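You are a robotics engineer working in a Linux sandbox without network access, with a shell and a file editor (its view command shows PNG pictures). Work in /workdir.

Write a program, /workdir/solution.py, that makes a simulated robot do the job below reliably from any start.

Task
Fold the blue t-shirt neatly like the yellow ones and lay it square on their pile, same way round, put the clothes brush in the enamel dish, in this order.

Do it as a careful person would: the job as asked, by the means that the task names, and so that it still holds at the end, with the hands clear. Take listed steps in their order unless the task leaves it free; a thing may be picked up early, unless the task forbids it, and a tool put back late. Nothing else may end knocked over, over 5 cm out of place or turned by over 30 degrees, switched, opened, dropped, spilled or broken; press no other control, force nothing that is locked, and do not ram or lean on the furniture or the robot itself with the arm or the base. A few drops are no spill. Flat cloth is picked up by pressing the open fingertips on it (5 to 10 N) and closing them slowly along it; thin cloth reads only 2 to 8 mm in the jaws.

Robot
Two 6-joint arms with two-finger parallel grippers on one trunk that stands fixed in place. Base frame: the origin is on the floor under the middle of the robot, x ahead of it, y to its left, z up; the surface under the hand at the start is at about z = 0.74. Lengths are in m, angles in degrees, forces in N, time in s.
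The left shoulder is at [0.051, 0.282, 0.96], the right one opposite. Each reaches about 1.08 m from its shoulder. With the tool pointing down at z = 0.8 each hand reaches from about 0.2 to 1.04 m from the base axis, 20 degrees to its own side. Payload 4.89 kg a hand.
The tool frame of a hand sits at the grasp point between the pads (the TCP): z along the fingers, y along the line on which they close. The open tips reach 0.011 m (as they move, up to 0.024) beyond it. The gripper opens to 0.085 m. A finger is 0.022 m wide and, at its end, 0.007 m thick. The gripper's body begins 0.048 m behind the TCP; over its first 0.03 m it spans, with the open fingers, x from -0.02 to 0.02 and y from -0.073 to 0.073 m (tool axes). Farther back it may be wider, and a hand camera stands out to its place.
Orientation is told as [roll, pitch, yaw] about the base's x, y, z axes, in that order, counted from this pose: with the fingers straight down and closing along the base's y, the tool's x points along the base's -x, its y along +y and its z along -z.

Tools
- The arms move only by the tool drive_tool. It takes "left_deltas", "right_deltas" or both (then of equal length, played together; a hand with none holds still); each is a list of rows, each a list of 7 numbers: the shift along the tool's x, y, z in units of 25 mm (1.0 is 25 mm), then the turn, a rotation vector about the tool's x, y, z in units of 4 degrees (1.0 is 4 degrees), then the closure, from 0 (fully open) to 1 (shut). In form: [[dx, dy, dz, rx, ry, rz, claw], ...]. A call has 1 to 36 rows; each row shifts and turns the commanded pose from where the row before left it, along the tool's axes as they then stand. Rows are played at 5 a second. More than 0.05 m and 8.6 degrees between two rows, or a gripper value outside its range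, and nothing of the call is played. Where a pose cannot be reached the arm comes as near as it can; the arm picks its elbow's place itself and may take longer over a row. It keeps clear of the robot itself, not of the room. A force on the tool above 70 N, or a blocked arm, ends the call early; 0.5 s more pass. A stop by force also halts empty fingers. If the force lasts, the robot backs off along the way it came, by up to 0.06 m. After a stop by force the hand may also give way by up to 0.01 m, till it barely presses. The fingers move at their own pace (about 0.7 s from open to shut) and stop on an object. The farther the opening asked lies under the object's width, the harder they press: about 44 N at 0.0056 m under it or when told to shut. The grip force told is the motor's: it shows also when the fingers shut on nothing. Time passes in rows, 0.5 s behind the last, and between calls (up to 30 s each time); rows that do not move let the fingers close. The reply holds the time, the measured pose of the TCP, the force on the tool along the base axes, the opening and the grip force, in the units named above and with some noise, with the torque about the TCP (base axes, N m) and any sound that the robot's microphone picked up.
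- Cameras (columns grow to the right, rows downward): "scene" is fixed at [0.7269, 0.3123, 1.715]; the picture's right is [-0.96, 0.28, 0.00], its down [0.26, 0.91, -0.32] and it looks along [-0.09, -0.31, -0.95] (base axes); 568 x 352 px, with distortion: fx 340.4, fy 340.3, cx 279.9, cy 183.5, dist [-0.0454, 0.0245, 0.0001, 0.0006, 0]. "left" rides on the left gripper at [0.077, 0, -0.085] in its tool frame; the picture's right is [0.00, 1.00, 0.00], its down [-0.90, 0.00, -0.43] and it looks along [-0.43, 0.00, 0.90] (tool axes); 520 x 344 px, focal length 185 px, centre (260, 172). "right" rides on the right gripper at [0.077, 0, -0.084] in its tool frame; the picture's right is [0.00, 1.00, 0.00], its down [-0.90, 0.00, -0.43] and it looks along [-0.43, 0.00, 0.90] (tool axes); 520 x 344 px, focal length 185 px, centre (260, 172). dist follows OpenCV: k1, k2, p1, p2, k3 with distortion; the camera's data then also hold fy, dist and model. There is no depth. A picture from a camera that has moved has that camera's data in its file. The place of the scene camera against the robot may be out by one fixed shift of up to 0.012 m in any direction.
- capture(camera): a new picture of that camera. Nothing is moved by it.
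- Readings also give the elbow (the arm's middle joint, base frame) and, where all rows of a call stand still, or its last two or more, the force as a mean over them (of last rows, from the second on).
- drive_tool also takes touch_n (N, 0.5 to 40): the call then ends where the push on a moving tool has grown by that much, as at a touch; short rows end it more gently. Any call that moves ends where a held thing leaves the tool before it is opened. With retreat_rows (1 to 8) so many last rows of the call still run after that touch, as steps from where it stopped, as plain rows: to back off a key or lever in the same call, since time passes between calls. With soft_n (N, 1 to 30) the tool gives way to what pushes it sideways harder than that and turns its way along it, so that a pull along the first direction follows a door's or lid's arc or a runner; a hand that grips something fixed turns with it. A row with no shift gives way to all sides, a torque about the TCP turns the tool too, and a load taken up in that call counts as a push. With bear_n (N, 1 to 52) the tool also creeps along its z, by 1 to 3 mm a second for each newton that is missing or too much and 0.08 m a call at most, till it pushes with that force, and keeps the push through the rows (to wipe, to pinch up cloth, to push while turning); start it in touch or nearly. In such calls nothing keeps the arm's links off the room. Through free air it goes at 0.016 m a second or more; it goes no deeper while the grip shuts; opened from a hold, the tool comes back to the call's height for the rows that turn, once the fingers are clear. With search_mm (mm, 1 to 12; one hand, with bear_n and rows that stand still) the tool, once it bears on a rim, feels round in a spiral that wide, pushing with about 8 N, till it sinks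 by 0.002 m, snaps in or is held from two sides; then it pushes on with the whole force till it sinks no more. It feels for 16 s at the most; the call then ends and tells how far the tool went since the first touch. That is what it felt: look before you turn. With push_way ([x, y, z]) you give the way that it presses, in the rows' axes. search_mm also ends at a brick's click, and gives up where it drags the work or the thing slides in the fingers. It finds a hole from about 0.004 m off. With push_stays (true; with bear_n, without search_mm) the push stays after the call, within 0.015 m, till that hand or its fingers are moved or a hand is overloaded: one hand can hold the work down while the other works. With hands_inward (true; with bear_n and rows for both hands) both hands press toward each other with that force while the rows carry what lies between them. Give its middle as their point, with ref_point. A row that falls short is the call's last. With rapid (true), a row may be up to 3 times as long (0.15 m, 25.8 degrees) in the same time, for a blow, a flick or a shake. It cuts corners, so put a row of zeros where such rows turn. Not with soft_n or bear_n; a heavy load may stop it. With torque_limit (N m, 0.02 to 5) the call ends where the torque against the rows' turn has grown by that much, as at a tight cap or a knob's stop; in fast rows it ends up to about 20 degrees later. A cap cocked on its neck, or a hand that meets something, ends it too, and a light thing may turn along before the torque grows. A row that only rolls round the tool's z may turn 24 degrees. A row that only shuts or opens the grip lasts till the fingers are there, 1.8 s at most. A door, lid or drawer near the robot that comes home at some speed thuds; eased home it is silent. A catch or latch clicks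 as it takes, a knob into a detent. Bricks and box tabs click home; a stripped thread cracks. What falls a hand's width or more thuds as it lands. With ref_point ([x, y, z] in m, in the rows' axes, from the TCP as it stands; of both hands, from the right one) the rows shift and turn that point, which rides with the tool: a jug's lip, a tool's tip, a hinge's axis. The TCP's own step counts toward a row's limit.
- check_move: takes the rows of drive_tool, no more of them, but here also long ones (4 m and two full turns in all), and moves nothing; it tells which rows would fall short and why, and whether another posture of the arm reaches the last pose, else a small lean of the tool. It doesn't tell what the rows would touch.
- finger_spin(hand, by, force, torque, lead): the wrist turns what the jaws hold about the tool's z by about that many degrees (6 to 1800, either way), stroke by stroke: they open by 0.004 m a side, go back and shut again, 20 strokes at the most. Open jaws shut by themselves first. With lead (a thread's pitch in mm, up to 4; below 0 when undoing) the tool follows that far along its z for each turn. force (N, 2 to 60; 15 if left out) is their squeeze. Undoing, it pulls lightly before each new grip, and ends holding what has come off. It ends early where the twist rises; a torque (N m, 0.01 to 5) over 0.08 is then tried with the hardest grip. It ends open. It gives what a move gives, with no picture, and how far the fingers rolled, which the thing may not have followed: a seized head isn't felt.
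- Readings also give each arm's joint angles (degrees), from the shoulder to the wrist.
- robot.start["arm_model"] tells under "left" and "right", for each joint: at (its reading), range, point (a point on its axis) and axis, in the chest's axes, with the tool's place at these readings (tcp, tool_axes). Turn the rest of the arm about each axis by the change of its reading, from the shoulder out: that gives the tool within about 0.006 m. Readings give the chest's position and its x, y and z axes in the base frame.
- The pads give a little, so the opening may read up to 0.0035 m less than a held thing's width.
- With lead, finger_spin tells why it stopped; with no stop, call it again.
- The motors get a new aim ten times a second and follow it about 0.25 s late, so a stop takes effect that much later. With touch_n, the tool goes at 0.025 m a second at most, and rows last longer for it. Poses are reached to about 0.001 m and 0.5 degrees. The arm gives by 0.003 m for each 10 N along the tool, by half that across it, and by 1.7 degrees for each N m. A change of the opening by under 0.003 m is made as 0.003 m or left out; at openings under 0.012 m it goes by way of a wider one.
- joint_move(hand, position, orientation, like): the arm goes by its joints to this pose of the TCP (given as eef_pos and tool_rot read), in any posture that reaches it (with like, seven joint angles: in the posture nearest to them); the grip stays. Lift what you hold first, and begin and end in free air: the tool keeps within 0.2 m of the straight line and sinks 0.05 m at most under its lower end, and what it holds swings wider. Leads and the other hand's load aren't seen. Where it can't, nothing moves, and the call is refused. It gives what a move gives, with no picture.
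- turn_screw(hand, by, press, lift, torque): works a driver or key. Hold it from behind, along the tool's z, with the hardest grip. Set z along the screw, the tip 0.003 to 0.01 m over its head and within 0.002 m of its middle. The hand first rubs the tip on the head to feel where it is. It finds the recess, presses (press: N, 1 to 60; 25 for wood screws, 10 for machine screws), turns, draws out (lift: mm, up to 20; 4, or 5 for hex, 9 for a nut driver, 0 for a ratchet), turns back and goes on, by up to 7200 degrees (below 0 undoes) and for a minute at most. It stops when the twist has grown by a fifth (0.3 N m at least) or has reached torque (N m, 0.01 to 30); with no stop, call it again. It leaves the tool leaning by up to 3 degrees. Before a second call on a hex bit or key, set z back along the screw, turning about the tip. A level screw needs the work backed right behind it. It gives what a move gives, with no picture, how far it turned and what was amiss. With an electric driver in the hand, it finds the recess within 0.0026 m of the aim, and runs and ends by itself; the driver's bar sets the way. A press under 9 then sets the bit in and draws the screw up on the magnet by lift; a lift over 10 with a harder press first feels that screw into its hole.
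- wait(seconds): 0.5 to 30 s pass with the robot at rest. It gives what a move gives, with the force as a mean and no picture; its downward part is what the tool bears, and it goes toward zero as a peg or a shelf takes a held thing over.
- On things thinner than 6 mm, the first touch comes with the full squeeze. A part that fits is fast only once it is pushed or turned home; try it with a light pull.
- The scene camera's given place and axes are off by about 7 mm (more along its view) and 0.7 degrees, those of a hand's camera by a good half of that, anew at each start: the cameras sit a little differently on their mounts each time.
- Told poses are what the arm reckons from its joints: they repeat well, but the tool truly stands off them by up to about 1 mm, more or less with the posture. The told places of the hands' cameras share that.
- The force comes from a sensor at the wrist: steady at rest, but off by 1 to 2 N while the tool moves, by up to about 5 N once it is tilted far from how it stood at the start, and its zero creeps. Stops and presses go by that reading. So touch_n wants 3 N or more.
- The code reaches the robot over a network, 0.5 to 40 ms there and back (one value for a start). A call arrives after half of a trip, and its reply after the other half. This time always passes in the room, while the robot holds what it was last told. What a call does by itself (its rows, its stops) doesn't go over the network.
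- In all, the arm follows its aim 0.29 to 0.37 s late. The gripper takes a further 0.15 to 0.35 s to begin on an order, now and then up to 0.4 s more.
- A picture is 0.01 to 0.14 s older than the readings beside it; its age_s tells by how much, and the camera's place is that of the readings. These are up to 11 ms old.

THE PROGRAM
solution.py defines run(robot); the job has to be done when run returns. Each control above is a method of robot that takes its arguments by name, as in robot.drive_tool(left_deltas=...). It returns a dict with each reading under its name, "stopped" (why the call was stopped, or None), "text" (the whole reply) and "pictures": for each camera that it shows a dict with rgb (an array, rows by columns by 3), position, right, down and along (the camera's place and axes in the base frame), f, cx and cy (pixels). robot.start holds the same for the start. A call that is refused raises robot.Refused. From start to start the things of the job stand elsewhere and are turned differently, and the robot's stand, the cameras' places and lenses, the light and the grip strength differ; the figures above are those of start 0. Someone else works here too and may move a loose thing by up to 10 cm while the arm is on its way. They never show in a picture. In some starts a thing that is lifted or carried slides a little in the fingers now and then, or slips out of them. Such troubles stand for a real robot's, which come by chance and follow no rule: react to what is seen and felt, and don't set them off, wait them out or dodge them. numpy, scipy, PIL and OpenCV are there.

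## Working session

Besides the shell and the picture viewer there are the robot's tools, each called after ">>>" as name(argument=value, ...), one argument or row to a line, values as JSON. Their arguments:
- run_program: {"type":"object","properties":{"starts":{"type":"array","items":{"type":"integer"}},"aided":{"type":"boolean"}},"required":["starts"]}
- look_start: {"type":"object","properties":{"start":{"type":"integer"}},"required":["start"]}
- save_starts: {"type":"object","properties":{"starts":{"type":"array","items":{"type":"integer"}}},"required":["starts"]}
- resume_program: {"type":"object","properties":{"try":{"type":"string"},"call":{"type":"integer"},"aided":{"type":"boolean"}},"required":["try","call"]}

Start 0 reads:
clock: 0.0
left_eef_pos: [0.6125, 0.2492, 1.0792]
left_tool_rot: [0.0, 0.0, 0.0]
left_force: [0.0, 0.0, 0.0]
left_moment: [0.0, 0.0, 0.0]
left_grip_width: 0.0852
left_grasp_force: 0.0
left_joint angles: [3.8, 10.2, 0.0, 88.2, 98.3, 90.0, 3.8]
left_elbow: [0.1338, 0.408, 1.3781]
right_eef_pos: [0.5214, -0.2063, 1.0307]
right_tool_rot: [0.0, 0.0, 0.0]
right_force: [0.0, 0.0, 0.0]
right_moment: [0.0, 0.0, 0.0]
right_grip_width: 0.0852
right_grasp_force: 0.0
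right_joint angles: [9.6, 2.0, 0.0, 104.6, 106.6, 90.0, 9.6]
right_elbow: [0.0731, -0.4111, 1.3848]
chest position: [0.0001, 0.0002, 0.9601]
chest axes: [[1.0, 0.0, 0.0], [0.0, 1.0, 0.0], [0.0, 0.0, 1.0]]
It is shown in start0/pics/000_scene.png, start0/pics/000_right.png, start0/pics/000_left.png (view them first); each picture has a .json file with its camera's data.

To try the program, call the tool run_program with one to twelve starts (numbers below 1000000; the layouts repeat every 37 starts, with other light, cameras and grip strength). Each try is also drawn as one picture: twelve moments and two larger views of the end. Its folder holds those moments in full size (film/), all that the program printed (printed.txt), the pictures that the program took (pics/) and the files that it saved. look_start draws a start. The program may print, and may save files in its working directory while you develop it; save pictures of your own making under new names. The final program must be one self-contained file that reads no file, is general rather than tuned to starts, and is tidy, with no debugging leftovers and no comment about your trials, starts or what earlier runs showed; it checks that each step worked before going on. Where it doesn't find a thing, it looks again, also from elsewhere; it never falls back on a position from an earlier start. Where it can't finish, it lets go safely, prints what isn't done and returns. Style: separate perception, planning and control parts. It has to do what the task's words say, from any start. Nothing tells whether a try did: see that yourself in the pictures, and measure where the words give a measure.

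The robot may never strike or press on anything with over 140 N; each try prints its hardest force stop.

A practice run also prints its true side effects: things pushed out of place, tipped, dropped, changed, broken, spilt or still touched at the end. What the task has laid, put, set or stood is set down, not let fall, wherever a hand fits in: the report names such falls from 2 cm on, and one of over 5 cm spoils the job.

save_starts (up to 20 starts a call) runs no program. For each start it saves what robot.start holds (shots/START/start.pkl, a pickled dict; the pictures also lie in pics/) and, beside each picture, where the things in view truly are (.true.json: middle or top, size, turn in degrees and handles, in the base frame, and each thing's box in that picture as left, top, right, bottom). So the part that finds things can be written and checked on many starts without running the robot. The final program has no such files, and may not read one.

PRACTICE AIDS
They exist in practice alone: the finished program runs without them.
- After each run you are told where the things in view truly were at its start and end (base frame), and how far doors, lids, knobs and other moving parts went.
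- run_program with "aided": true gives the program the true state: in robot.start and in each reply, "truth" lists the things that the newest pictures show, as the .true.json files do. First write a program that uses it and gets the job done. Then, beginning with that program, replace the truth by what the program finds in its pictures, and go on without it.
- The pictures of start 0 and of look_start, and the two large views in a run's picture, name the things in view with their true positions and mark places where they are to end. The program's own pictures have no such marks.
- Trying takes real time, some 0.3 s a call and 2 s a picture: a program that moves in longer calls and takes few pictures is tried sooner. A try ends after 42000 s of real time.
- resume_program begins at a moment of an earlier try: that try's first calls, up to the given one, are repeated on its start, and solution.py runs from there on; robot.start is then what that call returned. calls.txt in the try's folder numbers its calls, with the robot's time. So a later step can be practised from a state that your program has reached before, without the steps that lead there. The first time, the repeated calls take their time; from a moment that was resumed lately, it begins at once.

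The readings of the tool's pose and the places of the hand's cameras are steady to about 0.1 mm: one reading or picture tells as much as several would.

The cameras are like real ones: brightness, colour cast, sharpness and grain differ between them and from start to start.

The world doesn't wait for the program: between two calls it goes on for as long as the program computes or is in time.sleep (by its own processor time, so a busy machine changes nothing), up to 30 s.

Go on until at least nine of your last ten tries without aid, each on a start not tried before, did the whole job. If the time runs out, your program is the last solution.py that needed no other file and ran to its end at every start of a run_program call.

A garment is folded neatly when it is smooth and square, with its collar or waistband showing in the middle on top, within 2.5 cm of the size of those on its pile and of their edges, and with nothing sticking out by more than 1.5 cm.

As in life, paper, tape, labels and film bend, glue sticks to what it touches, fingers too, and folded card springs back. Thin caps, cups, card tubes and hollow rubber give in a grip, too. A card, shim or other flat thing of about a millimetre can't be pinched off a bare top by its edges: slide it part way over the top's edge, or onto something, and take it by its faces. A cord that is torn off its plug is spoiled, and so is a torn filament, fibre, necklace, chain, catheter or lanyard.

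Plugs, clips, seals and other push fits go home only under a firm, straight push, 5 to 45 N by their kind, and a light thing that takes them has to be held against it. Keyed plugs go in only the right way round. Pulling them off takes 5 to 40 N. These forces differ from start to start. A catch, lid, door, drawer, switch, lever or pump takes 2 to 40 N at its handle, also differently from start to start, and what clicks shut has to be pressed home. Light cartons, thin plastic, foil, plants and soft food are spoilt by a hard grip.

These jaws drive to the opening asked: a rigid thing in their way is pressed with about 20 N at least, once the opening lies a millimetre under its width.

```bash
cd /workdir; ls -laR . | head -50; cat start0/pics/*.json; nproc; free -g; python3 -c "import numpy, scipy, cv2, PIL; print(numpy.__version__, scipy.__version__, cv2.__version__, PIL.__version__)"; python3 --version; pip list 2>/dev/null
```

```text
.:
total 16
drwxr-xr-x  4 agent agent 4096 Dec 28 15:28 .
drwxr-xr-x 22 root  root  4096 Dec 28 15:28 ..
drwxr-xr-x  2 agent agent 4096 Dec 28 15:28 pics
drwxr-xr-x  3 agent agent 4096 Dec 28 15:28 start0

./pics:
total 8
drwxr-xr-x 2 agent agent 4096 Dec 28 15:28 .
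drwxr-xr-x 4 agent agent 4096 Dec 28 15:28 ..

./start0:
total 12
drwxr-xr-x 3 agent agent 4096 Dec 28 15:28 .
drwxr-xr-x 4 agent agent 4096 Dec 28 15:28 ..
drwxr-xr-x 2 agent agent 4096 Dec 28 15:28 pics

./start0/pics:
total 812
drwxr-xr-x 2 agent agent   4096 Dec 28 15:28 .
drwxr-xr-x 3 agent agent   4096 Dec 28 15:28 ..
-rw-r--r-- 1 agent agent    196 Jan  1  1970 000_left.json
-rw-r--r-- 1 agent agent 274990 Jan  1  1970 000_left.png
-rw-r--r-- 1 agent agent    198 Jan  1  1970 000_right.json
-rw-r--r-- 1 agent agent 255027 Jan  1  1970 000_right.png
-rw-r--r-- 1 agent agent    273 Jan  1  1970 000_scene.json
-rw-r--r-- 1 agent agent 273672 Jan  1  1970 000_scene.png
{"position": [0.5359, 0.2501, 1.1634], "right": [-0.0001, 1.0, -0.0011], "down": [0.9031, 0.0006, 0.4294], "along": [0.4294, -0.001, -0.9031], "f": 184.8, "cx": 260.0, "cy": 172.0, "age_s": 0.048}{"position": [0.4444, -0.2063, 1.1151], "right": [0.0005, 1.0, -0.0004], "down": [0.9026, -0.0004, 0.4304], "along": [0.4304, -0.0005, -0.9026], "f": 184.8, "cx": 260.0, "cy": 172.0, "age_s": 0.051}{"position": [0.7269, 0.3123, 1.715], "right": [-0.96, 0.2799, 0.0], "down": [0.2648, 0.9084, -0.3236], "along": [-0.0906, -0.3107, -0.9462], "f": 340.4, "cx": 279.9, "cy": 183.5, "fy": 340.3, "dist": [-0.0454, 0.0245, 0.0001, 0.0006, 0], "model": "radial", "age_s": 0.045}2
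               total        used        free      shared  buff/cache   available
Mem:               3           0           3           0           0           3
Swap:              0           0           0
2.3.5 1.16.1 4.12.0 12.3.0
Python 3.13.15
```

View /workdir/start0/pics/000_scene.png

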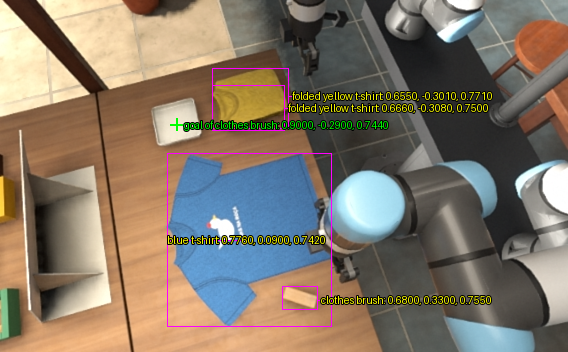

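View /workdir/start0/pics/000_right.png

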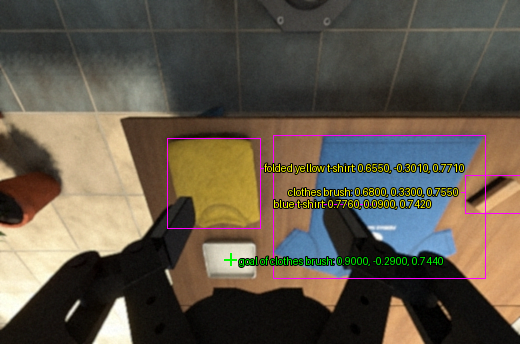

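View /workdir/start0/pics/000_left.png

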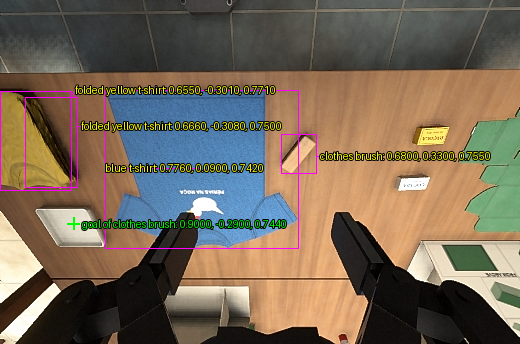

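>>> save_starts(
  starts=[0,1,2,3,4,5,6,7,8,9,10,11,12,13,14,15,16,17,18,19],
)

```text
shots/0: start.pkl, pics/000_scene.true.json, pics/000_right.true.json, pics/000_left.true.json
shots/1: start.pkl, pics/000_scene.true.json, pics/000_right.true.json, pics/000_left.true.json
shots/2: start.pkl, pics/000_scene.true.json, pics/000_right.true.json, pics/000_left.true.json
shots/3: start.pkl, pics/000_scene.true.json, pics/000_right.true.json, pics/000_left.true.json
shots/4: start.pkl, pics/000_scene.true.json, pics/000_right.true.json, pics/000_left.true.json
shots/5: start.pkl, pics/000_scene.true.json, pics/000_right.true.json, pics/000_left.true.json
shots/6: start.pkl, pics/000_scene.true.json, pics/000_right.true.json, pics/000_left.true.json
shots/7: start.pkl, pics/000_scene.true.json, pics/000_right.true.json, pics/000_left.true.json
shots/8: start.pkl, pics/000_scene.true.json, pics/000_right.true.json, pics/000_left.true.json
shots/9: start.pkl, pics/000_scene.true.json, pics/000_right.true.json, pics/000_left.true.json
shots/10: start.pkl, pics/000_scene.true.json, pics/000_right.true.json, pics/000_left.true.json
shots/11: start.pkl, pics/000_scene.true.json, pics/000_right.true.json, pics/000_left.true.json
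shots/12: start.pkl, pics/000_scene.true.json, pics/000_right.true.json, pics/000_left.true.json
shots/13: start.pkl, pics/000_scene.true.json, pics/000_right.true.json, pics/000_left.true.json
shots/14: start.pkl, pics/000_scene.true.json, pics/000_right.true.json, pics/000_left.true.json
shots/15: start.pkl, pics/000_scene.true.json, pics/000_right.true.json, pics/000_left.true.json
shots/16: start.pkl, pics/000_scene.true.json, pics/000_right.true.json, pics/000_left.true.json
shots/17: start.pkl, pics/000_scene.true.json, pics/000_right.true.json, pics/000_left.true.json
shots/18: start.pkl, pics/000_scene.true.json, pics/000_right.true.json, pics/000_left.true.json
shots/19: start.pkl, pics/000_scene.true.json, pics/000_right.true.json, pics/000_left.true.json
```

>>> look_start(
  start=1,
)

```text
clock: 0.0
left_eef_pos: [0.5243, 0.3031, 0.9823]
left_tool_rot: [-0.2, 0.0, 0.0]
left_force: [0.0, 0.0, 0.0]
left_moment: [0.0, 0.0, 0.0]
left_grip_width: 0.0852
left_grasp_force: 0.0
left_joint angles: [-2.2, 0.3, 0.0, 113.9, 114.2, 89.8, -2.2]
left_elbow: [0.0621, 0.413, 1.3851]
right_eef_pos: [0.6863, -0.2066, 0.9779]
right_tool_rot: [0.0, 0.0, 0.0]
right_force: [0.0, 0.0, 0.0]
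right_moment: [0.0, 0.0, 0.0]
right_grip_width: 0.0852
right_grasp_force: 0.1
right_joint angles: [7.1, 24.6, 0.0, 84.2, 108.8, 90.0, 7.2]
right_elbow: [0.2352, -0.391, 1.3461]
chest position: [-0.0, -0.0001, 0.96]
chest axes: [[1.0, 0.0, 0.0], [0.0, 1.0, 0.0], [0.0, 0.0, 1.0]]
pictures: runs/002_start1/pics/000_scene.png, runs/002_start1/pics/000_right.png, runs/002_start1/pics/000_left.png
```

>>> save_starts(
  starts=[20,21,22,23,24,25,26,27,28,29,30,31,32,33,34,35,36],
)

```text
shots/20: start.pkl, pics/000_scene.true.json, pics/000_right.true.json, pics/000_left.true.json
shots/21: start.pkl, pics/000_scene.true.json, pics/000_right.true.json, pics/000_left.true.json
shots/22: start.pkl, pics/000_scene.true.json, pics/000_right.true.json, pics/000_left.true.json
shots/23: start.pkl, pics/000_scene.true.json, pics/000_right.true.json, pics/000_left.true.json
shots/24: start.pkl, pics/000_scene.true.json, pics/000_right.true.json, pics/000_left.true.json
shots/25: start.pkl, pics/000_scene.true.json, pics/000_right.true.json, pics/000_left.true.json
shots/26: start.pkl, pics/000_scene.true.json, pics/000_right.true.json, pics/000_left.true.json
shots/27: start.pkl, pics/000_scene.true.json, pics/000_right.true.json, pics/000_left.true.json
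shots/28: start.pkl, pics/000_scene.true.json, pics/000_right.true.json, pics/000_left.true.json
shots/29: start.pkl, pics/000_scene.true.json, pics/000_right.true.json, pics/000_left.true.json
shots/30: start.pkl, pics/000_scene.true.json, pics/000_right.true.json, pics/000_left.true.json
shots/31: start.pkl, pics/000_scene.true.json, pics/000_right.true.json, pics/000_left.true.json
shots/32: start.pkl, pics/000_scene.true.json, pics/000_right.true.json, pics/000_left.true.json
shots/33: start.pkl, pics/000_scene.true.json, pics/000_right.true.json, pics/000_left.true.json
shots/34: start.pkl, pics/000_scene.true.json, pics/000_right.true.json, pics/000_left.true.json
shots/35: start.pkl, pics/000_scene.true.json, pics/000_right.true.json, pics/000_left.true.json
shots/36: start.pkl, pics/000_scene.true.json, pics/000_right.true.json, pics/000_left.true.json
```

```bash
cd /workdir; ls shots/0 shots/0/pics; cat shots/0/pics/000_scene.true.json; echo; python3 -c "
import pickle
d=pickle.load(open('shots/0/start.pkl','rb'))
for k,v in d.items():
    if k=='pictures':
        for c,p in v.items(): print(c,{a:(b if a!='rgb' else b.shape) for a,b in p.items()})
    else: print(k,repr(v))
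"
```

```text
shots/0:
pics
start.pkl

shots/0/pics:
000_left.json
000_left.png
000_left.true.json
000_right.json
000_right.png
000_right.true.json
000_scene.json
000_scene.png
000_scene.true.json
{"time_s": 0.0, "things": [{"name": "blue t-shirt", "centre": [0.776, 0.09, 0.742], "corners": [[0.891, 0.342, 0.743], [0.545, 0.257, 0.742], [0.545, -0.076, 0.742], [0.891, -0.162, 0.743]], "top_z": 0.748, "own_corners": [[0.545, 0.257, 0.742], [0.545, -0.076, 0.742], [0.891, -0.162, 0.743], [0.891, 0.342, 0.743]], "lies_open": 1.0, "neck": [0.979, 0.09, 0.742], "box": [167, 153, 331, 326]}, {"name": "clothes brush", "centre": [0.68, 0.33, 0.755], "size": [0.034, 0.09, 0.03], "yaw": -124.0, "tilt": 0, "foot_top_z": [0.74, 0.77], "box": [282, 286, 317, 309]}, {"name": "enamel dish", "top": [0.9, -0.29, 0.744], "size": [0.126, 0.126], "yaw": -90.0}, {"name": "folded yellow t-shirt", "centre": [0.655, -0.301, 0.771], "size": [0.189, 0.229, 0.021], "yaw": -88.0, "tilt": 0, "foot_top_z": [0.761, 0.782], "box": [212, 68, 288, 128]}, {"name": "folded yellow t-shirt", "centre": [0.666, -0.308, 0.75], "size": [0.189, 0.229, 0.021], "yaw": -91.0, "tilt": 0, "foot_top_z": [0.738, 0.762], "box": [212, 85, 284, 130]}]}
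stopped None
text 'clock: 0.0\nleft_eef_pos: [0.6125, 0.2492, 1.0792]\nleft_tool_rot: [0.0, 0.0, 0.0]\nleft_force: [0.0, 0.0, 0.0]\nleft_moment: [0.0, 0.0, 0.0]\nleft_grip_width: 0.0852\nleft_grasp_force: 0.0\nleft_joint angles: [3.8, 10.2, 0.0, 88.2, 98.3, 90.0, 3.8]\nleft_elbow: [0.1338, 0.408, 1.3781]\nright_eef_pos: [0.5214, -0.2063, 1.0307]\nright_tool_rot: [0.0, 0.0, 0.0]\nright_force: [0.0, 0.0, 0.0]\nright_moment: [0.0, 0.0, 0.0]\nright_grip_width: 0.0852\nright_grasp_force: 0.0\nright_joint angles: [9.6, 2.0, 0.0, 104.6, 106.6, 90.0, 9.6]\nright_elbow: [0.0731, -0.4111, 1.3848]\nchest position: [0.0001, 0.0002, 0.9601]\nchest axes: [[1.0, 0.0, 0.0], [0.0, 1.0, 0.0], [0.0, 0.0, 1.0]]'
clock 0.0
left_eef_pos [0.6125, 0.2492, 1.0792]
left_tool_rot [0.0, 0.0, 0.0]
left_force [0.0, 0.0, 0.0]
left_moment [0.0, 0.0, 0.0]
left_grip_width 0.0852
left_grasp_force 0.0
left_joint angles [3.8, 10.2, 0.0, 88.2, 98.3, 90.0, 3.8]
left_elbow [0.1338, 0.408, 1.3781]
right_eef_pos [0.5214, -0.2063, 1.0307]
right_tool_rot [0.0, 0.0, 0.0]
right_force [0.0, 0.0, 0.0]
right_moment [0.0, 0.0, 0.0]
right_grip_width 0.0852
right_grasp_force 0.0
right_joint angles [9.6, 2.0, 0.0, 104.6, 106.6, 90.0, 9.6]
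right_elbow [0.0731, -0.4111, 1.3848]
chest position [0.0001, 0.0002, 0.9601]
chest axes [[1.0, 0.0, 0.0], [0.0, 1.0, 0.0], [0.0, 0.0, 1.0]]
scene {'position': array([0.7269, 0.3123, 1.715 ]), 'right': array([-0.96  ,  0.2799,  0.    ]), 'down': array([ 0.2648,  0.9084, -0.3236]), 'along': array([-0.0906, -0.3107, -0.9462]), 'f': 340.4, 'cx': 279.9, 'cy': 183.5, 'fy': 340.3, 'dist': array([-0.0454,  0.0245,  0.0001,  0.0006,  0.    ]), 'model': 'radial', 'age_s': 0.045, 'rgb': (352, 568, 3)}
right {'position': array([ 0.4444, -0.2063,  1.1151]), 'right': array([ 5.e-04,  1.e+00, -4.e-04]), 'down': array([ 9.026e-01, -4.000e-04,  4.304e-01]), 'along': array([ 4.304e-01, -5.000e-04, -9.026e-01]), 'f': 184.8, 'cx': 260.0, 'cy': 172.0, 'age_s': 0.051, 'rgb': (344, 520, 3)}
left {'position': array([0.5359, 0.2501, 1.1634]), 'right': array([-1.0e-04,  1.0e+00, -1.1e-03]), 'down': array([9.031e-01, 6.000e-04, 4.294e-01]), 'along': array([ 0.4294, -0.001 , -0.9031]), 'f': 184.8, 'cx': 260.0, 'cy': 172.0, 'age_s': 0.048, 'rgb': (344, 520, 3)}
arm_model {'left': {'at': [3.76, 10.16, 0.0, 88.19, 98.32, 89.98, 3.78], 'range': [[-170.0, 170.0], [-95.0, 112.0], [0.0, 0.0], [2.0, 164.0], [-66.0, 273.0], [-170.0, 170.0], [-175.0, 175.0]], 'point': [[0.06, 0.42, 0.0], [0.0509, 0.2823, 0.0], [0.0509, 0.2823, 0.0], [0.1343, 0.4081, 0.4183], [0.5213, 0.3827, 0.3614], [0.513, 0.2559, 0.3614], [0.6127, 0.2493, 0.2613]], 'axis': [[0.0, 0.0, -1.0], [0.0656, 0.9978, 0.0], [0.0, 0.0, 0.0], [0.0656, 0.9978, 0.0], [-0.0656, -0.9978, 0.0], [0.9978, -0.0656, -0.0006], [0.0006, 0.0003, 1.0]], 'slides': [False, False, False, False, False, False, False], 'tcp': [0.6127, 0.2493, 0.1193], 'tool_axes': [[-1.0, -0.0004, 0.0006], [-0.0004, 1.0, -0.0003], [-0.0006, -0.0003, -1.0]]}, 'right': {'at': [9.57, 1.97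, 0.0, 104.64, 106.63, 89.99, 9.6], 'range': [[-170.0, 170.0], [-95.0, 112.0], [0.0, 0.0], [2.0, 164.0], [-66.0, 273.0], [-170.0, 170.0], [-175.0, 175.0]], 'point': [[0.06, -0.42, 0.0], [0.0371, -0.2839, 0.0], [0.0371, -0.2839, 0.0], [0.0732, -0.4107, 0.4247], [0.4437, -0.3482, 0.3127], [0.4225, -0.223, 0.3127], [0.5212, -0.2063, 0.2128]], 'axis': [[0.0, 0.0, 1.0], [-0.1662, 0.9861, 0.0], [0.0, 0.0, 0.0], [-0.1662, 0.9861, 0.0], [0.1662, -0.9861, 0.0], [-0.9861, -0.1662, -0.0004], [0.0004, 0.0002, -1.0]], 'slides': [False, False, False, False, False, False, False], 'tcp': [0.5212, -0.2063, 0.0707], 'tool_axes': [[-1.0, 0.0005, -0.0004], [0.0005, 1.0, 0.0002], [0.0004, 0.0002, -1.0]]}}
```

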